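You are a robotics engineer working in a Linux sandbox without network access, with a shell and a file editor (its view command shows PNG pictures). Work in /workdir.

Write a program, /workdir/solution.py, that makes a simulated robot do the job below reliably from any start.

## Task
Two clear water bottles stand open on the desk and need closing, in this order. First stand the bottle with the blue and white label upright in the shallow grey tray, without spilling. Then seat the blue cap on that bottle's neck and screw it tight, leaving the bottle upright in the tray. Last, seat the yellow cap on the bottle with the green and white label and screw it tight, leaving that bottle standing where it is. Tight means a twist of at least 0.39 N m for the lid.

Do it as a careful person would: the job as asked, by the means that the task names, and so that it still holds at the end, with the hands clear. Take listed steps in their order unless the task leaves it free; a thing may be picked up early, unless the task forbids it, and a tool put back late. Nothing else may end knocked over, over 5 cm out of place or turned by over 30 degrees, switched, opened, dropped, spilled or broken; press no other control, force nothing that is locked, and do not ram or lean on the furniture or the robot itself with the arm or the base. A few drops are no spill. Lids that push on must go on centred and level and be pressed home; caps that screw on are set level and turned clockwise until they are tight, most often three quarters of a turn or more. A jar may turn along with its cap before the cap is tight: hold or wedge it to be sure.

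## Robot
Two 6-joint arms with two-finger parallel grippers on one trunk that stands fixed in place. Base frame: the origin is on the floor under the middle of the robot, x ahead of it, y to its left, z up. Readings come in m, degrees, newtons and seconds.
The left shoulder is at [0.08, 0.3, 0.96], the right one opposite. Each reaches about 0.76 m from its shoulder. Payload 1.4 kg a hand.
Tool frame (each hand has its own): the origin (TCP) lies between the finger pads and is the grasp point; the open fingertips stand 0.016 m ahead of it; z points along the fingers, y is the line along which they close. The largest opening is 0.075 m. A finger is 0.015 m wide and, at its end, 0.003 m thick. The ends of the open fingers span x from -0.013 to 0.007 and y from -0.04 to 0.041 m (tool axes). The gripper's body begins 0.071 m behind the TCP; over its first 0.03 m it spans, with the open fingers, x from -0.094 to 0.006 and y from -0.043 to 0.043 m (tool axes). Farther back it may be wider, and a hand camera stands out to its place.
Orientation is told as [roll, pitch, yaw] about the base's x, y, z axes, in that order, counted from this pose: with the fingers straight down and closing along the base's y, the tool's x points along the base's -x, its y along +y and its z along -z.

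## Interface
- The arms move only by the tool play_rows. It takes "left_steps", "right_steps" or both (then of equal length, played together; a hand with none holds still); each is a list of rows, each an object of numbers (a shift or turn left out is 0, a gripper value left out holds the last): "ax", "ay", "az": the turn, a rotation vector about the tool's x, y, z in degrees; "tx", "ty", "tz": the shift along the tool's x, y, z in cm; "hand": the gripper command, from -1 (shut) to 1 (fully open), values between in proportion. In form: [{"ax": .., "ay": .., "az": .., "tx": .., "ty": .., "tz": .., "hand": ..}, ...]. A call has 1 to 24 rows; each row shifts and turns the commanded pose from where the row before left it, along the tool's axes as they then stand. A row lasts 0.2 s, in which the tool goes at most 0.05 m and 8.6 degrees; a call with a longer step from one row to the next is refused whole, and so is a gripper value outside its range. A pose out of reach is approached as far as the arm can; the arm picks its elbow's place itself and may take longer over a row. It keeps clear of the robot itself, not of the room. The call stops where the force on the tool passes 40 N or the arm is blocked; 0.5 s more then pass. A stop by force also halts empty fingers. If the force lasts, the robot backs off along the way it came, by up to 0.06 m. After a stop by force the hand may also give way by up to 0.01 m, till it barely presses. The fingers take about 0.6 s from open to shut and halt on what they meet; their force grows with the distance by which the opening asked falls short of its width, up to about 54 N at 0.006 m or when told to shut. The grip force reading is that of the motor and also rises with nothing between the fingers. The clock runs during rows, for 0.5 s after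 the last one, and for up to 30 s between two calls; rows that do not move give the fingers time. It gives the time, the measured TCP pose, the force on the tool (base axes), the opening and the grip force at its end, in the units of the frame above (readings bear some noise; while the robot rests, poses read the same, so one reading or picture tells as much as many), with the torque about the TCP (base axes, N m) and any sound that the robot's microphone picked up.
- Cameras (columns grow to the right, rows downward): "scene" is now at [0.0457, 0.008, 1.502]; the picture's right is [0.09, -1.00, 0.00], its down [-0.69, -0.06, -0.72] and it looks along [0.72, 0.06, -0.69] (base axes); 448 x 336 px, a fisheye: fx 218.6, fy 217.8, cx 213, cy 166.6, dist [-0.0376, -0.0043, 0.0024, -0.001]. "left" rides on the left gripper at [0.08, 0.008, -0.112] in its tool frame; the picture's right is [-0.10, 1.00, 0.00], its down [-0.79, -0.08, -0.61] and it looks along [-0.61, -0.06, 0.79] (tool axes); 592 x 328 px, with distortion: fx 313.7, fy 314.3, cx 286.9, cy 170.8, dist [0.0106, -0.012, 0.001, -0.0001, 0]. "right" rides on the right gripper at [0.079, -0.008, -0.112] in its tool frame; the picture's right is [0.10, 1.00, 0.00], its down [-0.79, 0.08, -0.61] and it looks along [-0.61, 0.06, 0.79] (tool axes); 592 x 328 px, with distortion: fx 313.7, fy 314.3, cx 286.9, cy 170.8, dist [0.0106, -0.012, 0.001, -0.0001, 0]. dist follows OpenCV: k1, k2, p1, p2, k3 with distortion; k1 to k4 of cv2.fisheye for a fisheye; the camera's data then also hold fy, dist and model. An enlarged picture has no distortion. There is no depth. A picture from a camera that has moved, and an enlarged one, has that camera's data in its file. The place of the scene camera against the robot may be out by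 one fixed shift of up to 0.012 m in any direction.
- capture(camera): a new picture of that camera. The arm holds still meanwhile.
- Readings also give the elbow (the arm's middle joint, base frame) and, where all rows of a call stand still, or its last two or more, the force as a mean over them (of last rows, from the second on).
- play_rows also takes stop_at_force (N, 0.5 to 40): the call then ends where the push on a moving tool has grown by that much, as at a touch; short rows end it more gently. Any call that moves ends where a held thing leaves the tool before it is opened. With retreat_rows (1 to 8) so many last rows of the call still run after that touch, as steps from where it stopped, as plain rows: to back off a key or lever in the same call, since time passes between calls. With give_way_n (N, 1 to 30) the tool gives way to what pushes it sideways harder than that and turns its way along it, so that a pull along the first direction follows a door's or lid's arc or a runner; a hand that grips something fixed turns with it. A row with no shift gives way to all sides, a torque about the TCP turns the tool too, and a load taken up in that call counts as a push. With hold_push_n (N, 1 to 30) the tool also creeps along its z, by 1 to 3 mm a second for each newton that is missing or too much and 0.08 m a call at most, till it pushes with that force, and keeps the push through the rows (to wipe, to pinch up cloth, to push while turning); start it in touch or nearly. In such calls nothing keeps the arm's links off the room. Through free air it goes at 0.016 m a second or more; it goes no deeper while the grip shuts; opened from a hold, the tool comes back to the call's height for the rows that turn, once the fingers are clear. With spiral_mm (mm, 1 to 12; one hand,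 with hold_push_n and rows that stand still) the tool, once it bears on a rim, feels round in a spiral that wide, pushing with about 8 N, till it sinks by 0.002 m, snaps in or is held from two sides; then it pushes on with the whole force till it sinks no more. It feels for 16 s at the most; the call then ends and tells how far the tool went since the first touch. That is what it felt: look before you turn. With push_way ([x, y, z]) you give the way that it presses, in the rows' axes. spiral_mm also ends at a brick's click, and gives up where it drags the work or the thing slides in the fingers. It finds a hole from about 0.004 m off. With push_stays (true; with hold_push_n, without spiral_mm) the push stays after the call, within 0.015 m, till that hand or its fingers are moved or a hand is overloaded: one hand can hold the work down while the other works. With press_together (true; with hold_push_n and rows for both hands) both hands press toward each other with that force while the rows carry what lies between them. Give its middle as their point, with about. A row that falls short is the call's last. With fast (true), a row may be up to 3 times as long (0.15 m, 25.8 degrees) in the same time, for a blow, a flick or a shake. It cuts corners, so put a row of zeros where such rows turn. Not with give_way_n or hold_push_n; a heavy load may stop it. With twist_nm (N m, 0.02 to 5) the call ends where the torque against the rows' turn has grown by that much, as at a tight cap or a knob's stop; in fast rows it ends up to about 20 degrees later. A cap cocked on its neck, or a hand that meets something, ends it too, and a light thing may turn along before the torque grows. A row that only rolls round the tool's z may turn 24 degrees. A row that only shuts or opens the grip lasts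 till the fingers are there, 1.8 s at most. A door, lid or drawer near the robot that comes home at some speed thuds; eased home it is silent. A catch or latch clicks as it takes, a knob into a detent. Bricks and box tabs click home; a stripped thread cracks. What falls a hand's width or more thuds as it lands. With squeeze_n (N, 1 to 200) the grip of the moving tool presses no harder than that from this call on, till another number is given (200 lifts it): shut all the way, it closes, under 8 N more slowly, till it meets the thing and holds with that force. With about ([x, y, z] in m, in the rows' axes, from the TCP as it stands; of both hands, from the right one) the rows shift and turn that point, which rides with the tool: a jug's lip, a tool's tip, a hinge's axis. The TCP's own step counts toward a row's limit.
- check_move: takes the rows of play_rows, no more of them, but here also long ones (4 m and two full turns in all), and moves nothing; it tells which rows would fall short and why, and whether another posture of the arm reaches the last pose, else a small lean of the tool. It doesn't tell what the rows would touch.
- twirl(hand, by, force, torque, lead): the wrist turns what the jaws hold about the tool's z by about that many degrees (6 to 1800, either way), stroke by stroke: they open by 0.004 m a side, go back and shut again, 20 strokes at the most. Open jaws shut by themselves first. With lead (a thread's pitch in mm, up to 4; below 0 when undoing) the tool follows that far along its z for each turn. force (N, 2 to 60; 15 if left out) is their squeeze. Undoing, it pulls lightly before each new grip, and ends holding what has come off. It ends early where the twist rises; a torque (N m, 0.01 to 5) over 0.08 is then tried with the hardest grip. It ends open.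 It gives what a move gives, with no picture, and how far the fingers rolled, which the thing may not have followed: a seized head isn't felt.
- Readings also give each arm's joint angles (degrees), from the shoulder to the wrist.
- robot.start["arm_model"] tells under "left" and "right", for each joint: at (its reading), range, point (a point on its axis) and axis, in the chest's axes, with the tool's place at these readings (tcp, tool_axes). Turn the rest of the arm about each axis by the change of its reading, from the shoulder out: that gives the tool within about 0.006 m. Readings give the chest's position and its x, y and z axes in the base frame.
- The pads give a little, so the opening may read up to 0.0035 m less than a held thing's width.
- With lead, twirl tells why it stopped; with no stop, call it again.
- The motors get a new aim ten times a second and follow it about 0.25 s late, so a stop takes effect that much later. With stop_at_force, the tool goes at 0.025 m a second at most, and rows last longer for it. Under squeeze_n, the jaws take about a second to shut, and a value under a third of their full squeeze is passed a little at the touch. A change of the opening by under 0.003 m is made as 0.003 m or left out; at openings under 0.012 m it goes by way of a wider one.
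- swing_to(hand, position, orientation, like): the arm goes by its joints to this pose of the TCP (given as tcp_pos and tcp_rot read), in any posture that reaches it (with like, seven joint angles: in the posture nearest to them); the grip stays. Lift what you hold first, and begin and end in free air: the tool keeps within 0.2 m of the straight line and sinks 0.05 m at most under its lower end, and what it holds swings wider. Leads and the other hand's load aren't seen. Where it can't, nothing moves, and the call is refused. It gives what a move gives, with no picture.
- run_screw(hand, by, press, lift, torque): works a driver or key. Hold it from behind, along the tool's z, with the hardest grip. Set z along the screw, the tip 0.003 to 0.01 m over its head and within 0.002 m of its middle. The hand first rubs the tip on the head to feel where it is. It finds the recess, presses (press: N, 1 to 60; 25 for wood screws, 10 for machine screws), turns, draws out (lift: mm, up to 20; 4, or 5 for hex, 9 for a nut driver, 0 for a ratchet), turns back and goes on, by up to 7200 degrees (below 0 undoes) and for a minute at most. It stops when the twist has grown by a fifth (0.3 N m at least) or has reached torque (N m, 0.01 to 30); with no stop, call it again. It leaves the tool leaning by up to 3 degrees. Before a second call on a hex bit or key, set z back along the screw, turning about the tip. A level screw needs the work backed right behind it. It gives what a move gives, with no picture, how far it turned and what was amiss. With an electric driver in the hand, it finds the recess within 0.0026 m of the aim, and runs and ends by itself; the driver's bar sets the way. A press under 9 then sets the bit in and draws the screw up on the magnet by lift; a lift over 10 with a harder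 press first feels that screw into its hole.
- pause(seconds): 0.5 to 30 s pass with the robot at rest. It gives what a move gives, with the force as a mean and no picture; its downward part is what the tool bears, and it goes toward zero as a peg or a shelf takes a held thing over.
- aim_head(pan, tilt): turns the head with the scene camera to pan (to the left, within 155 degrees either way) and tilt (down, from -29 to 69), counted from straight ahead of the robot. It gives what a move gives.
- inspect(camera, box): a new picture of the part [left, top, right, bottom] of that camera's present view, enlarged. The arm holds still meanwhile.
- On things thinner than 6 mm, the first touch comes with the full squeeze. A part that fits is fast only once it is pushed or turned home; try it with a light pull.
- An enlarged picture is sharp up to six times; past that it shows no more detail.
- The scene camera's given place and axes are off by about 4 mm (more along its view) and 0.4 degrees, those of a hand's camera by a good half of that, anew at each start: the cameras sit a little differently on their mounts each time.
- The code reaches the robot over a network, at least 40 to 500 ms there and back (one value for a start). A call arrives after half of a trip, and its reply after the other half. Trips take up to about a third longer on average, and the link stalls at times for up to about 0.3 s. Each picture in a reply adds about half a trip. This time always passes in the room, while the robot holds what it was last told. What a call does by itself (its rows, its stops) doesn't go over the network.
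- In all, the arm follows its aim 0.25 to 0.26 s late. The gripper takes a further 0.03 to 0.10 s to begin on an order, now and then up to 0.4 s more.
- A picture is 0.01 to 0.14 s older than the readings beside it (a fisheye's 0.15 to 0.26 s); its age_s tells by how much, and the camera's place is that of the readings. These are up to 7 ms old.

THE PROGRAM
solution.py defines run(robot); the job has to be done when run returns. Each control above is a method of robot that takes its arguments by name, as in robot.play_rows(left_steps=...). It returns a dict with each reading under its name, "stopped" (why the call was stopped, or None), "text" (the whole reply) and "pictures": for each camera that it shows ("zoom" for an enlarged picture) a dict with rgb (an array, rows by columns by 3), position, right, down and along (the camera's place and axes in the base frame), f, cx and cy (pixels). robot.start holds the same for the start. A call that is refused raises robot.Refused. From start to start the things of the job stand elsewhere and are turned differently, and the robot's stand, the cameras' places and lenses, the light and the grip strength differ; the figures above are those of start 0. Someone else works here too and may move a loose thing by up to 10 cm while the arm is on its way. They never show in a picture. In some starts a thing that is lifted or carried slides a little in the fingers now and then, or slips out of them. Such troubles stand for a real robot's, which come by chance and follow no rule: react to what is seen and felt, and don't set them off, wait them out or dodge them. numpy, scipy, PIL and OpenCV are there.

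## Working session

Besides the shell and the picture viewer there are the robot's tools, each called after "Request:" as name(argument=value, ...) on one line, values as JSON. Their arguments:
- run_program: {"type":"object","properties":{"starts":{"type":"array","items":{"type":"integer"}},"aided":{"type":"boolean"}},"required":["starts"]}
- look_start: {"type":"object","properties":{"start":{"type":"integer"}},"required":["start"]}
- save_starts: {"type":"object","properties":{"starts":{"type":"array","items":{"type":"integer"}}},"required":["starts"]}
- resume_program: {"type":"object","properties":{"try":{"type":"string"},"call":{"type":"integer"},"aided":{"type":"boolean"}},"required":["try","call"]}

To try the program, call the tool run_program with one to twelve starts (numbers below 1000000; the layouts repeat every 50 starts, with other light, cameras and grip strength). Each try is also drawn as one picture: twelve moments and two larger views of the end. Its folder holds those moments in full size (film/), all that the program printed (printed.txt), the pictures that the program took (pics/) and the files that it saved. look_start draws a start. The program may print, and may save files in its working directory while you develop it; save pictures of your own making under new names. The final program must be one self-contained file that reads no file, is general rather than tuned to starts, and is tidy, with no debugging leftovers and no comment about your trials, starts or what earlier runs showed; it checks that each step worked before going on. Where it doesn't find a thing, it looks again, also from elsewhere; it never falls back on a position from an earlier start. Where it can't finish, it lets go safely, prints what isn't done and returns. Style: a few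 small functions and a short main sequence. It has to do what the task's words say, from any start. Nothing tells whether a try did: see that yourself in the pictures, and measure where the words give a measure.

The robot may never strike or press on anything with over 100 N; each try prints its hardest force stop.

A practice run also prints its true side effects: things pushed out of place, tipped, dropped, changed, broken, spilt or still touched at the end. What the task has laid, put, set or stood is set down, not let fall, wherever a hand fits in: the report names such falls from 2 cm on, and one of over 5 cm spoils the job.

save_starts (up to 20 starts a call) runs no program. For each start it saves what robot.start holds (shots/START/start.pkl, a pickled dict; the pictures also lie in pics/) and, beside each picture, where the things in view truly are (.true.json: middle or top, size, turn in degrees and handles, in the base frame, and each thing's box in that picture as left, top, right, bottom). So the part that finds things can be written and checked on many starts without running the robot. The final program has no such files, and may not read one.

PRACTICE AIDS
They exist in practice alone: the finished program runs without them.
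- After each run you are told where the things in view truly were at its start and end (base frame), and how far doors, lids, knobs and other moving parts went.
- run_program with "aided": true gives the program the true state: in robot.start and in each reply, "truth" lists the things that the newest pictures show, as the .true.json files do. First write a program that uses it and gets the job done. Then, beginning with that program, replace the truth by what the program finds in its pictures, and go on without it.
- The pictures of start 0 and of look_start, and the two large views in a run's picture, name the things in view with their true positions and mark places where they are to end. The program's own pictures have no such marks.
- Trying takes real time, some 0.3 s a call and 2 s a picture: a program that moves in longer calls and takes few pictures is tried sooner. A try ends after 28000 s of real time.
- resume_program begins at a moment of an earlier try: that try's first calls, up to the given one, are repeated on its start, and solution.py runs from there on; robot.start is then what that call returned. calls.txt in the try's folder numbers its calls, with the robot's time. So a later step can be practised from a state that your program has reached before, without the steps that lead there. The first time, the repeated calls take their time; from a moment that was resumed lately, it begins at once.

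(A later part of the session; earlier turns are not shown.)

```bash
cd /workdir && wc -l src/*.py && cat src/a_geom.py src/b_arm.py src/d_move.py
```

```text
   68 src/a_geom.py
  136 src/b_arm.py
  186 src/c_see.py
  182 src/d_move.py
   61 src/e_rig.py
   95 src/f_find.py
  159 src/g_bottle.py
   99 src/h_cap.py
  169 src/i_close.py
   49 src/j_main.py
 1204 total
"""Stands the blue bottle in the tray, then screws the caps onto the blue and the green bottle.

One hand steadies a bottle while the other, leaning outwards for reach, turns the cap about the
neck in short strokes. The scene camera finds the things; the hand cameras guide the last stretch.
"""
from contextlib import suppress
from functools import partial

import cv2
import numpy as np
from scipy.ndimage import map_coordinates
from scipy.spatial.transform import Rotation

UP = np.array([0.0, 0.0, 1.0])
FINGERS_DOWN = np.diag([-1.0, 1.0, -1.0])

# Sizes of the things (m); heights on a bottle count from its foot.
DESK = 0.76
BOTTLE_R, BOTTLE_H = 0.032, 0.213
LABEL_Z, LABEL_H, STRIPE = 0.0895, 0.0475, 0.0018
RING_Z, RING_H, RING_R, RING_TOP_R = 0.2015, 0.0037, 0.015, 0.0137
CAP_R, CAP_EDGE, CAP_H = 0.0152, 0.0008, 0.0124
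TRAY_L, TRAY_W, TRAY_H, TRAY_FLOOR = 0.15, 0.08, 0.012, 0.003
CAP_OF = {'blue': 'blue', 'green': 'yellow'}  # by the colour of the label


class Trouble(Exception):
    """A step did not work out."""


# ---------------------------------------------------------------- geometry

def turn(vector):
    return Rotation.from_rotvec(vector).as_matrix()


def turn_of(matrix):
    return Rotation.from_matrix(matrix).as_rotvec()


def unit(v):
    return v / np.linalg.norm(v, axis=-1, keepdims=True)


def tool_axes(heading, lean):
    """Axes of a hand whose fingers lean from straight down towards a heading (degrees)."""
    return Rotation.from_euler('ZY', [heading, -lean], degrees=True).as_matrix() @ FINGERS_DOWN


def level(heading):
    return np.array([np.cos(np.radians(heading)), np.sin(np.radians(heading)), 0.0])


def between(a, b, step=0.02, angle=5.0):
    """Poses along the straight way from pose a to pose b, without a."""
    spin = turn_of(b[1] @ a[1].T)
    n = int(max(np.linalg.norm(b[0] - a[0]) / step, np.degrees(np.linalg.norm(spin)) / angle)) + 1
    return [(a[0] + (b[0] - a[0]) * k / n, turn(spin * k / n) @ a[1]) for k in range(1, n + 1)]


def swung(pose, centre, degrees):
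    """The pose turned about the upright line through centre."""
    spin = turn(np.radians(degrees) * UP)
    return centre + spin @ (pose[0] - centre), spin @ pose[1]


def shifted(pose, shift):
    return pose[0] + shift, pose[1]


# ---------------------------------------------------------------- arm model

BASE = {'left': np.array([0.06, 0.3, 0.96]), 'right': np.array([0.06, -0.3, 0.96])}
OTHER = {'left': 'right', 'right': 'left'}
SHOULDER, UPPER, FORE, FORE_BEND, WRIST, HAND, CRANK = 0.02, 0.264, 0.2523, 13.76, 0.0737, 0.167, 0.043
LOWEST = np.array([-100.0, -80.0, FORE_BEND, -88.0, -88.0, -118.0])
HIGHEST = np.array([100.0, 118.0, 165.0, 88.0, 88.0, 118.0])
# Balls (x, y, z, radius in the tool frame) that cover the hand with its camera, and one shut finger.
HAND_BALLS = np.array([(-0.043, 0, z, 0.036) for z in (-0.167, -0.135, -0.105)]
                      + [(x, y, -0.084, 0.021) for x in (-0.076, -0.044, -0.012) for y in (-0.025, 0.025)]
                      + [(-0.088, 0, -0.115, 0.024), (0.012, 0, -0.12, 0.012), (0.045, 0, -0.12, 0.012),
                         (0.087, 0, -0.12, 0.02)])
FINGER_BALLS = np.array([(x, 0.025, -0.068, 0.017) for x in (-0.068, -0.04, -0.01)]
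                        + [(-0.045, 0.012, -0.044, 0.016), (-0.014, 0.014, -0.042, 0.016),
                           (-0.015, 0.006, -0.018, 0.013), (-0.002, 0.002, 0.006, 0.008)])
BEAM_X, BEAM_Z, BEAM_R = 0.06, 0.82, 0.098  # a cylinder along y that covers the robot's own body
WIDE, NARROW = 0.075, 0.046  # openings for a bottle and for a cap
TIGHTEST = -0.005  # the least clearance that will do, since the balls are a little larger than what they cover
HOPELESS = -0.5  # a merit below this will not do
BERTH = 0.1  # nearer to an obstacle than this, a way is worth a detour
LIFTS = np.array([(0, -shoulder, elbow, 0, 0, 0) for shoulder, elbow in
                  ((0, 0), (15, 0), (30, 0), (45, 0), (20, 20), (40, 20), (0, -20), (20, -20))])


def joints_for(side, poses):
    """Joint angles (heading, shoulder, elbow, wrist pitch, wrist yaw, roll) per pose; a straight elbow out of reach."""
    p, axes = np.array([a for a, _ in poses]), np.array([a for _, a in poses])
    wrist = p - HAND * axes[:, :, 2] - CRANK * axes[:, :, 0] - BASE[side]
    heading = np.arctan2(wrist[:, 1], wrist[:, 0])
    local = turn(-heading[:, None] * UP) @ axes
    pitch = np.arctan2(local[:, 0, 2], local[:, 2, 2]) % (2 * np.pi)
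    yaw = np.arcsin(np.clip(local[:, 1, 2], -1, 1))
    rest = Rotation.from_euler('YX', np.c_[pitch, -yaw]).inv().as_matrix() @ local
    out = np.hypot(wrist[:, 0], wrist[:, 1]) - SHOULDER - WRIST * np.sin(pitch)
    high = wrist[:, 2] - WRIST * np.cos(pitch)
    cosine = (out ** 2 + high ** 2 - UPPER ** 2 - FORE ** 2) / (2 * UPPER * FORE)
    bend = np.arccos(np.clip(cosine, -1, 1))
    shoulder = np.arctan2(out, high) - np.arctan2(FORE * np.sin(bend), UPPER + FORE * np.cos(bend))
    elbow = bend + np.radians(FORE_BEND)
    roll = np.arctan2(rest[:, 1, 0], rest[:, 0, 0])
    return np.degrees(np.c_[heading, shoulder, elbow, pitch - shoulder - elbow, yaw, roll])


def skeleton(side, joints):
    """Per row of joint angles: the points from shoulder to hand root, the wrist motor, and the tool's pose."""
    heading, shoulder, elbow, pitch, yaw, roll = np.radians(np.atleast_2d(joints)).T
    out = np.c_[np.cos(heading), np.sin(heading), 0 * heading]

    def link(angle):
        return np.sin(angle)[:, None] * out + np.cos(angle)[:, None] * UP

    total = shoulder + elbow + pitch
    links = [BASE[side] + SHOULDER * out, UPPER * link(shoulder),
             FORE * link(shoulder + elbow - np.radians(FORE_BEND)), WRIST * link(total)]
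    points = np.cumsum(links, axis=0)
    axes = Rotation.from_euler('ZYX', np.c_[heading, total, -yaw]).as_matrix() @ turn(roll[:, None] * UP)
    motor = points[3] + 0.06 * link(total - np.pi / 2)
    return points, motor, points[3] + HAND * axes[:, :, 2] + CRANK * axes[:, :, 0], axes


def poses_of(side, joints):
    return list(zip(*skeleton(side, joints)[2:]))


def arm_balls(side, joints, opening):
    """Balls (x, y, z, radius) that cover the arm, per row of joint angles."""
    points, motor, p, axes = skeleton(side, joints)
    links = [points[i] + t * (points[i + 1] - points[i]) for i in (0, 1) for t in (0.2, 0.4, 0.6, 0.8, 1)]
    finger = FINGER_BALLS + [0, opening / 2, 0, 0]
    shape = np.vstack([HAND_BALLS, finger, finger * [1, -1, 1, 1]])
    hand = p[:, None] + shape[:, :3] @ axes.transpose(0, 2, 1)
    centres = np.concatenate([np.stack(links + [motor], axis=1), hand], axis=1)
    radii = np.r_[np.full(len(links) + 1, 0.045), shape[:, 3]]
    return np.dstack([centres, np.broadcast_to(radii, centres.shape[:2])])


def bottle_balls(foot):
    shape = [(z, 0.034) for z in np.arange(0.02, 0.15, 0.025)] + [(0.175, 0.024), (0.2, 0.02)]
    return np.array([[*(foot + z * UP), r] for z, r in shape])


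def gap(balls, obstacles):
    """Least distance between each row's balls and the obstacle balls."""
    d = np.linalg.norm(balls[:, :, None, :3] - obstacles[:, :3], axis=-1)
    return (d - balls[:, :, None, 3] - obstacles[:, 3]).min(axis=(1, 2))


def within_limits(joints, margin=2.0):
    return np.clip(joints, LOWEST + margin, HIGHEST - margin)


def slack(joints):
    """Degrees left to the nearest joint limit, per row; those of the stretched elbow count for less."""
    return np.minimum((joints - LOWEST) / [1, 1, 3.5, 1, 1, 1], HIGHEST - joints).min(axis=1)


def room(side, joints, opening, obstacles):
    """Clearance of the arm per row of joint angles; it shrinks fast near the desk and the robot's body."""
    balls = arm_balls(side, joints, opening)
    x, _, z, radius = balls.T
    desk = (z - radius)[radius[:, 0] > 0.015].min(axis=0) - DESK - 0.012
    body = (np.hypot(x - BEAM_X, z - BEAM_Z) - radius)[5:].min(axis=0) - BEAM_R
    return np.min([gap(balls, obstacles), 10 * desk, 3 * body], axis=0)


def bearing(side, point):
    return np.degrees(np.arctan2(*(point - BASE[side])[1::-1]))


def merit(side, poses, opening, obstacles):
    """How good a run of poses is: its clearance up to a comfortable one, less for nearness to joint limits."""
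    joints = joints_for(side, poses)
    spare, clearance = slack(joints).min(), room(side, joints, opening, obstacles).min()
    return min(clearance, 0.04) - 0.002 * max(0.0, 12 - spare) - (spare < 1 or clearance < TIGHTEST)


def joint_line(corners):
    rows = [np.linspace(a, b, int(np.max(np.abs(b - a) * [1.5, 1.5, 1.2, 1, 1, 1]) / 4.5) + 2)[1:]
            for a, b in zip(corners, corners[1:])]
    return np.vstack(rows)


def route(side, start, goal, opening, obstacles):
    """Joint angles from start to goal, with the arm lifted at either end as far as a wide berth is worth it."""
    def cost(way):
        return np.sum(1 + (BERTH / (np.maximum(room(side, way, opening, obstacles), 0) + 0.01)) ** 3)

    way = min((joint_line(within_limits([start, start + first, goal + last, goal]))
               for first in LIFTS for last in LIFTS), key=cost)
    rooms = room(side, np.vstack([start, way]), opening, obstacles)
    log('  route', side, len(way), mm([rooms[0], rooms.min(), rooms[-1]]))
    if rooms.min() < min(0.02, rooms[0] - 0.005, rooms[-1] - 0.005):
        raise Trouble(f'the {side} arm has no clear way')
    return way


# ---------------------------------------------------------------- moving

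PARK = np.array([12.0, -25.0, 110.0, 55.0, 0.0, 0.0])
STIFFNESS = np.array([80, 80, 100, 10, 10, 10]) / np.degrees(1) ** 2  # N m per square degree
FRICTION = np.array([0.15, 0.6, 0.4, 0.4, 0.3, 0.25])  # degrees by which each joint trails
MOST_LEAD = 7.5  # degrees; a hand that hangs much further under its command is taken to be blocked


def row(start, end):
    step = np.r_[100 * (end[0] - start[0]) @ start[1], np.degrees(turn_of(start[1].T @ end[1]))]
    return dict(zip(('tx', 'ty', 'tz', 'ax', 'ay', 'az'), step.tolist()))


class Arm:
    """One arm. Its command runs ahead of its aim by what friction and load take from the soft joints,
    and its camera tells how far the hand truly is from where it is read."""

    def __init__(self, rig, side):
        self.rig, self.side = rig, side
        self.settle()
        self.sense, self.trim = np.zeros(6), np.zeros(6)  # per joint: the way it last moved, its learnt lag
        self.offset, self.skew = np.zeros(3), np.eye(3)
        self.around = None  # what its fingers are round: 'bottle' or 'cap'
        self.cap_from = None  # the colour of the cap that it holds, the place it took it from and its lean there

    def settle(self):
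        """Takes the measured pose for the commanded one, as the robot does at a stop."""
        self.command, self.target = self.reading, self.joints
        self.weight = 0.0  # borne by the hand (N); below zero it presses down

    def read(self, name):
        return self.rig.reply[f'{self.side}_{name}']

    @property
    def reading(self):
        axes = Rotation.from_euler('xyz', self.read('tcp_rot'), degrees=True).as_matrix() @ FINGERS_DOWN
        return np.array(self.read('tcp_pos')), axes

    @property
    def joints(self):
        return joints_for(self.side, [self.reading])[0]

    @property
    def pose(self):
        return self.corrected(self.reading)

    @property
    def aim(self):
        return self.corrected(poses_of(self.side, self.target)[0])

    def corrected(self, pose):
        return pose[0] + self.offset, pose[1] @ self.skew

    def point(self, held):
        return self.pose[0] + self.pose[1] @ held

    def in_hand(self, point):
        return (point - self.pose[0]) @ self.pose[1]

    def joints_at(self, poses):
        """Joint angles for these poses; at a joint's limit the axes give way and the place stays."""
        places, axes = [p - self.offset for p, _ in poses], [a @ self.skew.T for _, a in poses]
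        for _ in range(5):
            joints = within_limits(joints_for(self.side, list(zip(places, axes))))
            axes = skeleton(self.side, joints)[3]
        return joints

    def send(self, rows, **options):
        self.rig.reply = self.rig.robot.play_rows(**{f'{self.side}_steps': rows}, **options)
        return self.rig.reply['stopped']

    def lead(self, joints, weight):
        """Makes these joint angles the target, and gives those that have to be commanded for it."""
        self.sense = np.clip(self.sense + (joints - self.target) / 0.2, -1, 1)
        self.target, self.weight = joints, weight
        heights = skeleton(self.side, joints + np.vstack([np.zeros(6), np.eye(6)]))[2][:, 2]
        sag = weight * (heights[1:] - heights[0]) / STIFFNESS
        sag *= MOST_LEAD / max(MOST_LEAD, abs(sag[1:4].sum()))
        return within_limits(joints + self.trim + sag + self.sense * FRICTION * (1 + abs(weight) / 12), 0.5)

    def play(self, joints, weight=None, **options):
        """Moves through rows of joint angles while the load changes to `weight`; says if the twist ended it."""
        weights = np.linspace(self.weight, self.weight if weight is None else weight, len(joints) + 1)[1:]
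        way = poses_of(self.side, [self.lead(*pair) for pair in zip(joints, weights)])
        way = [pose for a, b in zip([self.command] + way, way) for pose in between(a, b, 0.04, 8)]
        for first in range(0, len(way), 24):
            part = way[first:first + 24]
            stopped = self.send([row(a, b) for a, b in zip([self.command] + part, part)], **options)
            if stopped:
                for arm in self.rig.arms.values():
                    arm.settle()
                if 'torque grew' in stopped:
                    return True
                raise Trouble(f'the {self.side} arm was {stopped.split(";")[0]}')
            if 'out of reach' in self.rig.reply['text']:
                self.settle()
                raise Trouble(f'the {self.side} arm fell short')
            self.command = part[-1]
        return False

    def go(self, pose, step=0.015):
        self.play(self.joints_at(between(self.aim, pose, step)))

    def shift(self, shift, step=0.015):
        self.go(shifted(self.aim, shift), step)

    def bear(self, weight):
        self.play([self.target] * 6, weight)

    def reach(self, pose, tolerance=0.001):
        """Goes to a pose nearby and trims the joints until the hand is on it."""
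        self.go(pose)
        for _ in range(4):
            miss = self.target - self.joints
            log('    reach', mm(self.aim[0] - self.pose[0]), miss.round(1), 'trim', self.trim.round(1))
            if np.linalg.norm(self.aim[0] - self.pose[0]) < tolerance and np.abs(miss).max() < 700 * tolerance:
                return
            self.sense = np.clip(self.sense + miss / 0.5, -1, 1)
            self.trim = np.clip(self.trim + 0.6 * miss, -2, 2)
            self.play([self.target])

    def land(self):
        """Lowers the hand until something holds it up."""
        for _ in range(10):
            self.shift(-0.004 * UP, 0.002)
            if self.pose[0][2] - self.aim[0][2] > 0.005:
                return
        raise Trouble(f'the {self.side} hand meets nothing')

    def travel(self, goal):
        """Goes to the goal joint angles by a way that keeps clear of the bottles and the other arm."""
        self.trim = np.zeros(6)
        obstacles = self.rig.obstacles(self.side) - [*self.offset, 0]
        self.play(route(self.side, self.target, goal, self.read('gripper_width'), obstacles))

    def park(self, joints=PARK):
        """Goes to joint angles that are told for the left arm, and drops what the camera had corrected."""
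        goal = joints * ([1, 1, 1, 1, 1, 1] if self.side == 'left' else [-1, 1, 1, 1, -1, -1])
        if np.abs(goal - self.target).max() > 0.01:
            self.travel(goal)
            p, axes = self.command  # rows are relative, so each stop leaves an error; an absolute move ends it
            angles = Rotation.from_matrix(axes @ FINGERS_DOWN).as_euler('xyz', degrees=True)
            with suppress(self.rig.robot.Refused):
                self.rig.reply = self.rig.robot.swing_to(hand=self.side, position=p.tolist(),
                                                         orientation=angles.tolist(), like=self.read('joint angles'))
            log('  park miss', (self.target - self.joints).round(1))
        self.offset, self.skew = np.zeros(3), np.eye(3)

    def grip(self, opening, **options):
        """Sets the fingers to an opening (m) and gives the width they reach."""
        self.send([{'hand': float(np.clip(2 * opening / WIDE - 1, -1, 1))}], **options)
        return self.read('gripper_width')

    def see(self, kind, tone, place, doubts, tilt=4):
        """The middle and axis of a thing that should be near a place, as the hand's camera shows them."""
        shape, radius, reaches, score, least = KINDS[kind]
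        view = self.rig.look(self.side, place, radius + max(doubts))
        middle, up, quality = fit(view, partial(shape, tone), place, view.box(place, *doubts), tilt, reaches, score)
        log(f'  see {kind} [{LAST["spy"].n}]', mm(middle - place), np.degrees(up[:2]).round(1), quality.round(2), 'tool', mm((middle - self.pose[0]) @ self.pose[1]), 'off', mm(self.offset), np.degrees(turn_of(self.skew)).round(1))
        if quality.mean() < least:
            raise Trouble(f'the {tone} {kind} is not where it was')
        return middle, up

    def align(self, kind, tone, place, doubt, tilt, trust):
        """Corrects the hand's pose until a thing shows at its place and, as far as its axis is trusted, upright."""
        middle, up = self.see(kind, tone, place, (max(doubt / 2, 0.012), doubt, doubt), tilt)
        (p, axes), righting = self.pose, turn(trust * np.cross(up, UP))
        self.skew = self.skew @ axes.T @ righting @ axes
        self.offset = self.offset + place - p - righting @ (middle - p)
        return np.linalg.norm(middle - place)

    def home_in(self, kind, tone, place, far, near, trust, doubt=0.042):
        """Goes to a thing by a far and a near pose, and corrects the hand's pose from both."""
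        self.travel(self.joints_at([far])[0])
        self.align(kind, tone, place, doubt, 9, trust)
        for _ in range(4):
            self.reach(near, 0.0015)
            if self.align(kind, tone, place, 0.012, 4, 0.7 * trust) < 0.007:
                return
        raise Trouble(f'the {self.side} hand cannot make out the {tone} {kind}')
```

```bash
cd /workdir && cat src/e_rig.py src/f_find.py src/g_bottle.py
```

```text
# ---------------------------------------------------------------- the robot and what it knows of the desk

class Rig:
    """The robot with its arms and cameras, where bottles and loose caps were last seen, and which caps are on."""

    def __init__(self, robot):
        self.robot, self.reply = robot, robot.start
        self.arms = {side: Arm(self, side) for side in BASE}
        self.lenses = dict(robot.start['pictures'])
        self.mounts = {}  # per hand: its camera's place and axes in the tool frame
        for side, arm in self.arms.items():
            view, (p, axes) = View(self.lenses[side]), arm.reading
            self.mounts[side] = (view.position - p) @ axes + mount_error(view, arm.reading), axes.T @ view.axes
        self.feet, self.ups, self.caps, self.capped = {}, {}, {}, set()
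        self.setbacks = 0  # tries that the present step has taken

    def unfold(self):
        """Lifts both arms straight up, parks them and turns the head to the desk."""
        for arm in self.arms.values():
            arm.play(joint_line([arm.target, arm.target + [0, -35, 0, 0, 0, 0]]))
            arm.park()
        self.reply = self.robot.aim_head(pan=0, tilt=52)
        self.reply = self.robot.pause(seconds=1.5)
        self.lenses['scene'] = self.robot.capture(camera='scene')['pictures']['scene']
        return True

    def bottles(self, but=None):
        return [bottle_balls(foot) for label, foot in self.feet.items() if label != but]

    def obstacles(self, side, but=None):
        other = self.arms[OTHER[side]]
        return np.vstack(self.bottles(but) + [arm_balls(other.side, other.joints, other.read('gripper_width'))[0]])

    def choose(self, plans):
        """The plan with the best merit or, after setbacks, some other that is nearly as good."""
        plans = sorted(plans, key=lambda plan: -plan[0])
        least = min(plans[0][0], max(plans[0][0] - 0.005 * self.setbacks, 0.012))
        return plans[int(0.618 * self.setbacks % 1 * sum(plan[0] >= least for plan in plans))]

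    def zoom(self, camera, pixel, half):
        size = np.array(self.lenses[camera]['rgb'].shape[1::-1])
        half = np.clip(half, 28, size.min() / 2)
        middle = np.clip(pixel + [self.lenses[camera]['cx'], self.lenses[camera]['cy']], half, size - half)
        box = np.r_[middle - half, middle + half].astype(int).tolist()
        return View(self.robot.inspect(camera=camera, box=box)['pictures']['zoom'])

    def look(self, camera, place, radius):
        """An enlarged picture of all that lies within a radius of a place."""
        f = self.lenses[camera]['f']
        if camera == 'scene':
            position, axes = camera_pose(self.lenses[camera])
            ray = (place - position) @ axes
            distance = np.linalg.norm(ray)
            return self.zoom(camera, f * np.arccos(ray[2] / distance) * unit(ray[:2]), f * radius / distance)
        arm, (mount, axes) = self.arms[camera], self.mounts[camera]
        ray = (arm.in_hand(place) - mount) @ axes
        view = self.zoom(camera, f * ray[:2] / max(ray[2], 0.01), f * radius / np.linalg.norm(ray))
        view.position, view.axes = arm.point(mount), arm.pose[1] @ arm.reading[1].T @ view.axes
        return view


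# ---------------------------------------------------------------- finding things

TILES = np.array([(0.5, y, DESK + 0.04) for y in (-0.3, 0.0, 0.3)])
LOOKOUTS = np.array([(5.0, -5.0, 95.0, 80.0, -25.0, 0.0), (-25.0, 5.0, 85.0, 80.0, 15.0, 0.0)])


def likely_places(views, shape, height, axes=None, count=3):
    """The few places, at a height over the desk, where a shape with these axes, or a round one, fits best."""
    grid = np.stack(np.meshgrid(np.arange(0.26, 0.78, 0.003), np.arange(-0.5, 0.5, 0.003), DESK + height), -1)
    grid = grid.reshape(-1, 3)
    scores = np.zeros(len(grid))
    for view in views:
        shown = np.all(np.abs(view.pixels(grid) / view.maps['blue'].shape[::-1] - 0.5) < 0.5, axis=1)
        edges = view.match(shape, grid[shown], view.facing(grid[shown], UP) if axes is None else axes)
        scores[shown] = np.maximum(scores[shown], edges.mean(axis=1) + edges.min(axis=1))
    places = []
    for _ in range(count):
        places.append(grid[np.argmax(scores)])
        scores[np.linalg.norm(grid - places[-1], axis=1) < 0.03] = 0
    return places


def find_bottle(label, rig, camera, views):
    """The foot and the axis of a bottle, or None."""
    for place in likely_places(views, bottle_shape(label, 0.003), LABEL_Z):
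        view = rig.look(camera, place + 0.03 * UP, 0.12)
        middle, up, quality = fit(view, partial(bottle_shape, label), place, np.diag([0.02, 0.02, 0]), 6, COARSE)
        log('  find', label, mm(middle), np.degrees(up[:2]).round(1), quality.round(2))
        if np.all(quality > [0.08, 0.15, -1, 0.35, -1]):
            return middle - LABEL_Z * UP, up
    return None


def find_cap(tone, rig, camera, views):
    """The middle of a cap that lies on the desk, or None."""
    for place in likely_places(views, cap_shape(tone, 0.003), CAP_H / 2):
        view = rig.look(camera, place, 0.05)
        middle, _, quality = fit(view, partial(cap_shape, tone), place, np.diag([0.012, 0.012, 0]), 0, COARSE)
        log('  find cap', tone, mm(middle), quality.round(2))
        if quality.min() > 0.15 and quality.mean() > 0.38:
            return middle
    return None


def find_tray(rig, camera, views):
    """The middle of the tray and its axes (rows, the lengthwise one first), or None."""
    for heading in sorted(range(-75, 91, 15), key=abs):
        guess = turn(np.radians(heading) * UP)
        for place in likely_places(views, tray_shape(guess @ [-1, 1, 0], 0.004), 0, guess, 1):
            middle, axes, quality = fit_tray(rig.look(camera, place, 0.11), place, guess)
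            log('  find tray', heading, mm(middle), axes[0].round(3), quality.round(2))
            if np.all(np.sort(quality)[1:] > [0.3, 0.6, 0.6]):
                return middle, axes
    return None


def overview(rig, camera='scene'):
    return [rig.look(camera, place, 0.24) for place in TILES]


def look_from(arm, lookout, finder):
    """Looks for a thing with a hand's camera, which takes its bearings from the nearest bottle."""
    arm.park(lookout)
    for label in sorted(arm.rig.feet, key=lambda name: np.linalg.norm(arm.rig.feet[name] - arm.pose[0]))[:1]:
        with suppress(Trouble):
            arm.align('bottle', label, arm.rig.feet[label] + LABEL_Z * UP, 0.045, 8, 1)
    found = finder(arm.rig, arm.side, overview(arm.rig, arm.side))
    arm.park()
    return found


def search(rig, views, name, finder):
    """What the finder finds in the head's pictures or, failing that, from the hands' lookouts."""
    found = finder(rig, 'scene', views)
    for lookout in LOOKOUTS:
        for arm in rig.arms.values():
            if found is None:
                found = look_from(arm, lookout, finder)
    if found is None:
        raise Trouble(f'the {name} is not to be seen')
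    return found


def survey(rig):
    """Pictures of the desk; notes where the bottles stand and where loose caps show."""
    views = overview(rig)
    rig.feet.clear()
    for label in CAP_OF:
        rig.feet[label], rig.ups[label] = search(rig, views, f'{label} bottle', partial(find_bottle, label))
        cap = None if label in rig.capped else find_cap(CAP_OF[label], rig, 'scene', views)
        if cap is not None:
            rig.caps[CAP_OF[label]] = cap
    return views


# ---------------------------------------------------------------- handling a bottle

HOLDS = [(75, 0.1), (80, 0.11), (85, 0.12), (90, 0.13)]  # lean of the hand and height of its grip
STANDOFF, CARRY_HEIGHT, BOTTLE_WEIGHT = 0.1, 0.024, 4.7
ASKANCE = 45  # degrees between hand and arm, which shorten the bottle's lever on the soft wrist
UPRIGHT = np.cos(np.radians(2.5))
STRETCH = 4  # poses, a centimetre apart, between two looks at a carried bottle


def hold_pose(foot, heading, hold, back=0.0):
    return foot + hold[1] * UP - back * level(heading), tool_axes(heading, hold[0])


def coming(foot, heading, hold):
    """The far, the near and the last pose on the way to a hold; only from low holds is the whole label in view."""
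    return [hold_pose(foot, heading, HOLDS[0], STANDOFF), hold_pose(foot, heading, min(hold, HOLDS[1]), 0.055),
            hold_pose(foot, heading, hold)]


def hold_options(side, foot, hold, obstacles):
    """Merit and heading of the ways in which a hand can come to a bottle; the less awkward the better."""
    ahead = bearing(side, foot)
    return [(merit(side, coming(foot, ahead + off, hold), WIDE, obstacles)
             - 1e-4 * (abs(off) + 2 * (hold[0] - HOLDS[0][0])), ahead + off) for off in range(-70, 71, 5)]


def grip_bottle(arm, label, heading, hold):
    """Brings the open hand round a bottle, guided by its camera, and closes it."""
    foot = arm.rig.feet[label]
    far, near, last = coming(foot, heading, hold)
    arm.grip(WIDE)
    arm.home_in('label', label, foot + LABEL_Z * UP, far, near, 0.8, 0.052)
    arm.around = 'bottle'
    arm.reach(last, 0.0015)
    width = arm.grip(0, squeeze_n=45); log('  width', width, 'miss', mm(arm.aim[0] - arm.pose[0]))
    if not 0.052 < width < 0.068:
        raise Trouble(f'the {arm.side} hand missed the {label} bottle')


def release_bottle(arm):
    """Opens the hand and draws it back from the bottle."""
    arm.bear(0)
    arm.grip(WIDE)
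    arm.around, (p, axes) = None, arm.aim
    heading = np.degrees(np.arctan2(axes[1, 2], axes[0, 2]))
    arm.go((p - STANDOFF * level(heading), tool_axes(heading, HOLDS[0][0])))


def carrying(start, goal, headings, hold, bulge):
    """Poses that carry a bottle from one foot place to another, on a way that bulges sideways."""
    side, stretches = np.cross(UP, unit(goal - start)), int(np.linalg.norm(goal - start) / (0.01 * STRETCH)) + 1
    return [hold_pose(start + t * (goal - start) + bulge * np.sin(np.pi * t) * side + CARRY_HEIGHT * UP,
                      headings[0] + t * (headings[1] - headings[0]), hold)
            for t in np.linspace(0, 1, stretches * STRETCH + 1)]


def plan_carry(rig, goal):
    """The arm, its heading at the blue bottle, its hold, and its way to the goal, where the head must see it."""
    foot, plans = rig.feet['blue'], []
    sight = np.degrees(np.arctan2(goal[1], goal[0]))
    for side in BASE:
        obstacles = rig.obstacles(side, but='blue')
        for hold in HOLDS[:2]:
            take, first = max((score - 4e-4 * max(0, ASKANCE - abs(heading - bearing(side, foot))), heading)
                              for score, heading in hold_options(side, foot, hold, obstacles))
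            put, last = max((score - 3e-4 * max(0, 75 - abs(heading - sight)), heading)
                            for score, heading in hold_options(side, goal, hold, obstacles))
            for bulge in (0, -0.06, 0.06, -0.12, 0.12):
                way = carrying(foot, goal, (first, last), hold, bulge)
                passing = min(np.linalg.norm((p - rig.feet['green'])[:2]) for p, _ in way) - 2 * BOTTLE_R
                moving = min(passing - (passing < 0), merit(side, way, WIDE, obstacles))
                scores = [take, put, moving - 0.05 * abs(bulge)]
                plans.append((min(scores) + 0.1 * sum(scores), side, first, hold, way))
    score, side, heading, hold, way = max(plans, key=lambda plan: plan[0])
    log('carry plan', round(score, 4), side, heading - bearing(side, foot), hold, mm(way[len(way)//2][0] - (way[0][0] + way[-1][0]) / 2))
    if score < HOPELESS:
        raise Trouble('there is no room to carry the blue bottle')
    return rig.arms[side], heading, hold, way


def slide(arm, hold):
    """How far the carried bottle has slid down in the fingers, by its label; 0.03 where that or its weight is gone."""
    drops = np.linspace(-0.01, 0.03, 81)
    places = arm.pose[0] + (LABEL_Z - hold[1] - drops)[:, None] * UP
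    view = arm.rig.look(arm.side, places[-1], 0.05)
    edge = view.match(label_shape('blue', 0.001)[:1], places, view.facing(places, UP))[:, 0]
    log('  slide', mm(drops[np.argmax(edge)]), edge.max().round(2), 'miss', mm(arm.aim[0] - arm.pose[0]), arm.read('gripper_width'))
    borne = arm.pose[0][2] - arm.aim[0][2] < 0.011
    return drops[np.argmax(edge)] if borne and edge.max() > 0.15 else drops[-1]


def set_down(arm, height):
    """Lowers the bottle until the hand is at this height over the desk, hands its weight over and lets go."""
    arm.shift((DESK + height - 0.002 - arm.aim[0][2]) * UP, 0.003)
    arm.bear(-0.5)
    arm.grip(WIDE)
    arm.bear(0)
    arm.rig.feet['blue'] = np.r_[arm.pose[0][:2], DESK]


def off_tray(tray, place):
    """How far a place lies outside the tray's edge."""
    middle, axes = tray
    return max(np.abs(axes[:2] @ (place - middle)) - [TRAY_L / 2, TRAY_W / 2])


def carry(arm, hold, way, tray):
    """Carries the bottle in short stretches and gives how far it has slid; if far, it is set down off the tray."""
    off = np.array([off_tray(tray, p) for p, _ in way])
    clear = np.flatnonzero(off >= min(off.max(), BOTTLE_R + 0.015))
    for at in range(0, len(way), STRETCH):
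        drop = slide(arm, hold)
        if drop > 0.012:
            nearest = clear[np.argmin(abs(clear - (at - STRETCH / 2)))]
            arm.go(shifted(way[nearest], (at not in clear) * drop * UP), 0.008)
            set_down(arm, hold[1] + drop)
            raise Trouble('the blue bottle slid in the fingers')
        arm.play(arm.joints_at([shifted(pose, drop * UP) for pose in way[at:at + STRETCH + 1]]))
    return drop


def centre_over_tray(arm, height, tray):
    """Moves the bottle, held at this height, until the head sees it upright over the tray; says if it does."""
    for _ in range(4):
        label = arm.pose[0] + (LABEL_Z - height) * UP
        view = arm.rig.look('scene', label - 0.02 * UP, 0.15)
        seen, _, edges = fit_tray(view, *tray)
        half = partial(bottle_shape, 'blue', side=view.facing(label[None], UP)[0, 1] @ arm.pose[1][:, 2])
        middle, up, quality = fit(view, half, label, view.box(label, 0.002, 0.025, 0.007), 7, COARSE)
        log('  over: tray', mm(seen - tray[0]), edges.round(2), 'bottle', mm(middle - label), np.degrees(up[:2]).round(1), quality.round(2)); peek2(arm.rig)
        if np.sort(edges)[2] < 0.5 or np.any(quality < [0.04, 0.08, -1, 0.4, -1]):
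            return False
        miss = (seen - middle + LABEL_Z * up) * [1, 1, 0]
        if np.all(np.abs(tray[1][:2] @ miss) < [0.015, 0.003]) and up[2] > 0.998:
            return True
        righting = turn(0.6 * np.cross(up, UP))
        arm.reach((arm.pose[0] + miss + height * (righting @ up - up), righting @ arm.pose[1]), 0.002)
    return False


def stand_in_tray(rig):
    """Stands the blue bottle upright in the tray, unless the head sees that it does so already."""
    views = survey(rig)
    tray = search(rig, views, 'tray', find_tray)
    log('  placed', mm(rig.feet['blue'] - tray[0])); peek2(rig)
    if off_tray(tray, rig.feet['blue']) < 0.006 - BOTTLE_R and rig.ups['blue'][2] > UPRIGHT:
        return True
    arm, heading, hold, way = plan_carry(rig, tray[0])
    grip_bottle(arm, 'blue', heading, hold)
    arm.bear(BOTTLE_WEIGHT)
    arm.go(way[0], 0.003); peek2(rig, True)
    drop = carry(arm, hold, way, tray)
    if not centre_over_tray(arm, hold[1] + drop, tray):
        set_down(arm, hold[1] + carry(arm, hold, way[::-1], tray))
        raise Trouble('the blue bottle and the tray are not where they should be')
    set_down(arm, hold[1] + drop + TRAY_FLOOR); peek2(rig, True)
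    return False
```

```bash
cd /workdir && cat src/h_cap.py src/i_close.py src/j_main.py
```

```text
# ---------------------------------------------------------------- handling a cap

LEAN = 35  # of the hand that screws
ABOVE = 0.06


def cap_pose(centre, heading, lean, back=0.0):
    """The pose with the fingertips on the desk round a cap, drawn back along the fingers."""
    axes = tool_axes(heading, lean)
    return centre + 0.011 * (UP - np.sin(np.radians(lean)) * level(heading)) - back * axes[:, 2], axes


def plan_pick(arm, centre, leans):
    """Merit, heading and lean of a roomy way to take a cap."""
    obstacles, ahead = arm.rig.obstacles(arm.side), bearing(arm.side, centre)
    plans = [(merit(arm.side, [cap_pose(centre, ahead + off, lean, back) for back in (0, ABOVE / 2, ABOVE)],
                    NARROW, obstacles) - 1e-4 * abs(off), ahead + off, lean)
             for lean in leans for off in range(-120, 121, 5)]
    return arm.rig.choose(plans)


def holds_cap(arm):
    return abs(arm.read('gripper_width') - 2 * CAP_R) < 0.003


def check_cap_held(arm, tone):
    if not holds_cap(arm):
        raise Trouble(f'the {tone} cap is not in the {arm.side} hand')


def come_to_cap(arm, tone, centre, heading, lean):
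    """Brings the open fingers round a cap, guided by the hand's camera."""
    far, near = (cap_pose(centre, heading, lean, back) for back in (ABOVE, 0.025))
    arm.grip(NARROW)
    arm.home_in('cap', tone, centre, far, near, 0.8)
    arm.around = 'cap'
    arm.reach(cap_pose(centre + 0.005 * UP, heading, lean))


def take_cap(arm, tone, centre, plan):
    """Picks a cap off the desk; gives its middle in the tool frame."""
    score, heading, lean = plan
    log('pick plan', arm.side, round(score, 4), round(heading - bearing(arm.side, centre)), lean)
    if score < HOPELESS:
        raise Trouble(f'there is no room to take the {tone} cap')
    come_to_cap(arm, tone, centre, heading, lean)
    grasp = cap_pose(centre, heading, lean)
    arm.land()
    log('  touch', mm(arm.pose[0] - grasp[0]), mm(arm.aim[0] - arm.pose[0]))
    seen, _ = arm.see('cap at hand', tone, centre, (0, 0.01, 0.01))
    if np.linalg.norm((seen - centre + grasp[0] - arm.pose[0])[:2]) > 0.007:
        raise Trouble(f'the {arm.side} hand missed the {tone} cap')
    held = arm.in_hand(seen)
    arm.grip(0, squeeze_n=200)
    check_cap_held(arm, tone)
    arm.cap_from = tone, centre, lean
    arm.go(cap_pose(centre, heading, lean, ABOVE), 0.008)
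    check_cap_held(arm, tone)
    return held


def put_cap(arm, tone, centre, lean):
    """Lays the cap that was taken with this lean down on the desk."""
    _, heading, _ = plan_pick(arm, centre, [lean])
    above = cap_pose(centre, heading, lean, ABOVE)
    arm.travel(arm.joints_at([above])[0])
    arm.reach(cap_pose(centre, heading, lean, 0.02), 0.002)
    arm.land()
    log('  put', mm(arm.pose[0] - cap_pose(centre, heading, lean)[0]))
    arm.grip(NARROW + 0.01)
    arm.around, arm.cap_from, arm.rig.caps[tone] = None, None, centre
    arm.go(above)


def free_spots(rig):
    """Places for a cap on the strip of desk between the two bottles."""
    first, second = rig.feet.values()
    spots = [spot + [ahead, 0, CAP_H / 2] for spot in np.linspace(first, second, 11) for ahead in (0, 0.05)]
    return [spot for spot in spots if min(np.linalg.norm(spot - first), np.linalg.norm(spot - second)) > 0.09]


def fetch_cap(driver, tone, views):
    """Takes a cap with the lean for screwing; where there is no room for that, it is first moved into the open."""
    rig = driver.rig
    centre = rig.caps.pop(tone) if tone in rig.caps else search(rig, views, f'{tone} cap', partial(find_cap, tone))
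    direct = plan_pick(driver, centre, [LEAN])[0]
    if direct < 0.012:
        plan, side = max((plan_pick(arm, centre, range(-30, 41, 10)), arm.side) for arm in rig.arms.values())
        if plan[0] > direct + 0.005:
            arm, lean = rig.arms[side], plan[2]
            spot = max(free_spots(rig), default=centre,
                       key=lambda spot: plan_pick(arm, spot, [lean])[0] + plan_pick(driver, spot, [LEAN])[0])
            take_cap(arm, tone, centre, plan)
            put_cap(arm, tone, spot, lean)
            arm.park()
            centre = rig.caps.pop(tone)
    return take_cap(driver, tone, centre, plan_pick(driver, centre, [LEAN]))


# ---------------------------------------------------------------- closing a bottle

STROKE, TWIST, HOLD_DOWN = 50, 0.6, 4.0  # degrees, N m, N
ON_RIM, DOWN, SHUT = 0.0205, 0.0165, 0.012  # the cap's middle over the ring's: on the rim, at most seated and shut
TOO_FAR = {'blue': 0.0, 'yellow': 0.007}  # the pale ring looks smaller than it is, and so farther off
USUAL_HOLD = np.array([0.001, 0.0, 0.013])


def over_neck(ring, held, heading, rise):
    axes = tool_axes(heading, LEAN)
    return ring + rise * UP - axes @ held, axes


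def plan_closing(driver, label):
    """The heading at which the driving hand begins its strokes, and the other hand's heading and hold."""
    rig, holder = driver.rig, OTHER[driver.side]
    foot, plans = rig.feet[label], []
    holds = sorted(((score, heading, hold) for hold in HOLDS
                    for score, heading in hold_options(holder, foot, hold, rig.obstacles(holder, but=label))))
    for score, heading, hold in holds[-30:]:
        holding = arm_balls(holder, joints_for(holder, [hold_pose(foot, heading, hold)]), WIDE)[0]
        for off in range(-50, 51, 10):
            start = bearing(driver.side, foot) + off + STROKE / 2
            poses = [over_neck(foot + RING_Z * UP, USUAL_HOLD, start - part * STROKE, rise)
                     for part in (0, 0.5, 1) for rise in (0, 0.05)]
            turning = merit(driver.side, poses, NARROW, np.vstack(rig.bottles(label) + [holding])) - 1e-4 * abs(off)
            plans.append((min(score, turning) + 0.2 * (score + turning), start, heading, hold))
    score, start, heading, hold = rig.choose(plans)
    log('close plan', round(score, 4), round(start - bearing(driver.side, foot) - STROKE / 2), round(heading - bearing(holder, foot)), hold)
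    if score < HOPELESS:
        raise Trouble(f'there is no room to close the {label} bottle')
    return start, heading, hold


def hold_down(arm, label, heading, hold):
    grip_bottle(arm, label, heading, hold)
    arm.bear(-HOLD_DOWN)


def beside_neck(ring, held, heading):
    """A pose near the neck from which the held cap does not hide it."""
    return shifted(over_neck(ring, held, heading, 0.05), 0.05 * level(heading + 90) - 0.03 * level(heading))


def line_up(arm, tone, ring, held, heading):
    """Brings the cap over the neck, guided by the hand's camera; gives its middle in the tool frame."""
    check_cap_held(arm, tone)
    arm.home_in('ring', tone, ring, beside_neck(ring, held, heading), over_neck(ring, held, heading, 0.037), 0.25)
    check_cap_held(arm, tone)
    return arm.in_hand(arm.see('cap at hand', tone, arm.point(held), (0, 0.01, 0.01), 10)[0])


def ring_from_cap(arm, tone, held):
    """The way from the held cap to the ring, taken to be equally far ahead, and the line of sight to the ring."""
    check_cap_held(arm, tone)
    place = arm.point(held)
    view = arm.rig.look(arm.side, place - 0.01 * UP, 0.036)
    cap, _, quality = fit(view, partial(cap_shape, tone), place, view.box(place, 0, 0.008, 0.0028), 10, FINE)
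    box = view.facing(cap[None], UP)[0] * [[0], [0.008], [0.012]]
    ring, _, edges = fit(view, partial(ring_shape, tone), cap - 0.0185 * UP, box, 3, FINE)
    log(f'  gap [{LAST["spy"].n}] left/down', mm([(cap - ring) @ view.facing(cap[None], UP)[0][1] * -1, (cap - ring)[2]]), 'cap', mm(cap - place), np.zeros(2), quality.round(2), edges.round(2), 'z', mm(place[2]), 'miss', mm(arm.aim[0] - arm.pose[0]))
    if min(quality.mean(), edges.mean()) < 0.2:
        raise Trouble(f'the {tone} cap is not over the neck')
    return ring - cap, unit(ring - view.position)


def rub(arm, centre):
    """Bears down harder and goes round in shrinking circles, twisting the cap to and fro about its middle."""
    pose = shifted(arm.aim, -0.008 * UP)
    way = [shifted(swung(pose, centre, 10 * np.sin(11 * np.pi * t)), 0.008 * min(8 * t, 1 - t) * level(1080 * t))
           for t in np.linspace(0, 1, 46)]
    arm.play(arm.joints_at(way))


def stroke(arm, centre, home):
    """Turns the cap clockwise about its middle, which ends over `home`; says whether it came tight."""
    drift = (home - centre) * [1, 1, 0] - 0.002 * UP
    way = [shifted(swung(arm.aim, centre, -t * STROKE), t * drift) for t in np.linspace(0, 1, 14)[1:]]
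    return arm.play(arm.joints_at(way), twist_nm=TWIST)


def catches(arm, tone, held):
    """Gives the cap a first turn and a light pull; says whether it stays down."""
    centre, height = arm.point(held), arm.pose[0][2]
    arm.go(shifted(arm.pose, -0.006 * UP), 0.002)
    stroke(arm, centre, centre)
    arm.shift((height + 0.016 - arm.aim[0][2]) * UP, 0.004)
    log('  pulled', mm(arm.pose[0][2] - height))
    if -ring_from_cap(arm, tone, held)[0][2] > DOWN:
        return False
    arm.shift(-0.018 * UP, 0.004)
    return True


def seat(arm, tone, ring, held, heading):
    """Sets the cap down and rubs it round until it drops onto the neck; gives its middle once the thread holds it.

    One camera tells distance poorly, but a cap that rests on the rim is at a known height over the ring,
    which fixes the ring on its line of sight.
    """
    aim, rim = ring - TOO_FAR[tone] * level(heading), 0.0
    for _ in range(9):
        arm.reach(over_neck(aim, held, heading, ON_RIM + 0.008), 0.0015)
        arm.go(over_neck(aim, held, heading, ON_RIM + 0.002), 0.002)
        arm.land()
        rim = max(rim, arm.point(held)[2]); log('  landed', mm(arm.point(held)[2]), mm(arm.aim[0] - arm.pose[0]))
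        rub(arm, arm.point(held))
        way, sight = ring_from_cap(arm, tone, held); peek(arm.rig, 'sweep', ring, [], heading)
        centre = arm.point(held)
        if -way[2] < DOWN and np.linalg.norm(way[:2]) < 0.003 and catches(arm, tone, held):
            return centre
        arm.shift((rim + 0.008 - centre[2] + arm.pose[0][2] - arm.aim[0][2]) * UP, 0.004)
        aim = aim + way - sight * (way[2] + ON_RIM) / sight[2]
        aim[2] = rim - ON_RIM
    raise Trouble(f'the {tone} cap does not go onto the neck')


def regrip(arm, tone, centre, heading):
    """Lets go of the cap, swings back to the heading and takes it again; gives its middle, also in the tool frame."""
    arm.grip(NARROW + 0.006)
    grasp = cap_pose(centre - 0.003 * UP, heading, LEAN)
    angle = np.degrees(turn_of(arm.aim[1] @ grasp[1].T)[2])
    arm.play(arm.joints_at([swung(grasp, centre, t * angle) for t in np.linspace(1, 0, 8)]))
    centre, _ = arm.see('cap at hand', tone, centre, (0.003, 0.01, 0.01))
    arm.reach(cap_pose(centre - 0.003 * UP, heading, LEAN), 0.0015)
    held = arm.in_hand(centre) * [1, 0, 1]
    arm.grip(0, squeeze_n=200)
    check_cap_held(arm, tone)
    return centre, held


def screw_tight(arm, tone, home, heading):
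    """Turns the cap stroke by stroke until the twist stops two strokes running; says whether it is right down."""
    peek(arm.rig, 'seated', arm.pose[0], arm.rig.arms.values(), heading)
    centre, was_tight = home, False
    for _ in range(14):
        centre, held = regrip(arm, tone, centre, heading); before = arm.pose[1]
        tight = stroke(arm, centre, home)
        log('  stroke', round(-np.degrees(turn_of(arm.pose[1] @ before.T)[2])), tight, arm.read('gripper_width')); peek(arm.rig, 'turned', home, arm.rig.arms.values(), heading)
        if tight and was_tight:
            return -ring_from_cap(arm, tone, held)[0][2] < SHUT
        if tight:
            arm.rig.arms[OTHER[arm.side]].bear(-HOLD_DOWN)  # the stop has ended its push
        was_tight = tight
    raise Trouble(f'the {tone} cap does not come tight')


def close_bottle(label, rig):
    """Seats a bottle's cap, unless it sits there already, and screws it tight while the other hand holds the bottle."""
    tone, views = CAP_OF[label], survey(rig)
    leftmost = max(rig.feet, key=lambda name: rig.feet[name][1])
    driver = rig.arms['left' if label == leftmost else 'right']
    holder = rig.arms[OTHER[driver.side]]
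    ring = rig.feet[label] + (RING_Z + (TRAY_FLOOR if label == 'blue' else 0)) * UP
    start, heading, hold = plan_closing(driver, label)
    if label in rig.capped:
        hold_down(holder, label, heading, hold)
        centre = ring + SHUT * UP
        come_to_cap(driver, tone, centre, start, LEAN)
    else:
        held = fetch_cap(driver, tone, views)
        driver.travel(driver.joints_at([beside_neck(ring, held, start)])[0])
        hold_down(holder, label, heading, hold)
        centre = seat(driver, tone, ring, line_up(driver, tone, ring, held, start), start)
        rig.capped.add(label)
        driver.cap_from = None
    return screw_tight(driver, tone, centre, start)


# ---------------------------------------------------------------- the job

def clear_hand(arm):
    """Lays down or lets go of what the hand holds, and parks the arm."""
    if arm.cap_from is not None and holds_cap(arm):
        put_cap(arm, *arm.cap_from)
    elif arm.around == 'bottle':
        release_bottle(arm)
    elif arm.around == 'cap':
        arm.grip(NARROW + 0.006)
        arm.around = arm.cap_from = None
        arm.shift(-0.04 * arm.aim[1][:, 2])
    arm.park()
    return True


def attempt(rig, action, tries):
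    """Does an action until it reports success, and says whether it did."""
    for _ in range(tries):
        try:
            if action():
                return True
        except (Trouble, rig.robot.Refused) as trouble:
            print('trouble:', trouble); log('TROUBLE', trouble)
    return False


def with_clear_hands(rig, step):
    """Does a step and, however it goes, clears both hands after it."""
    try:
        return step(rig)
    finally:
        rig.setbacks += 1
        for arm in sorted(rig.arms.values(), key=lambda arm: arm.around == 'bottle'):
            attempt(rig, partial(clear_hand, arm), 3)


def run(robot):
    rig = Rig(robot)
    steps = [('get a clear view of the desk', Rig.unfold),
             ('stand the blue bottle in the tray', stand_in_tray),
             ('close the blue bottle', partial(close_bottle, 'blue')),
             ('leave the blue bottle upright in the tray', stand_in_tray),
             ('close the green bottle', partial(close_bottle, 'green'))]
    while steps and attempt(rig, partial(with_clear_hands, rig, steps[0][1]), 7):
        steps, rig.setbacks = steps[1:], 0
    print('not done: ' + '; '.join(name for name, _ in steps) if steps else 'all done'); peek(rig, 'end', rig.feet.get('green', UP) + RING_Z * UP)
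```

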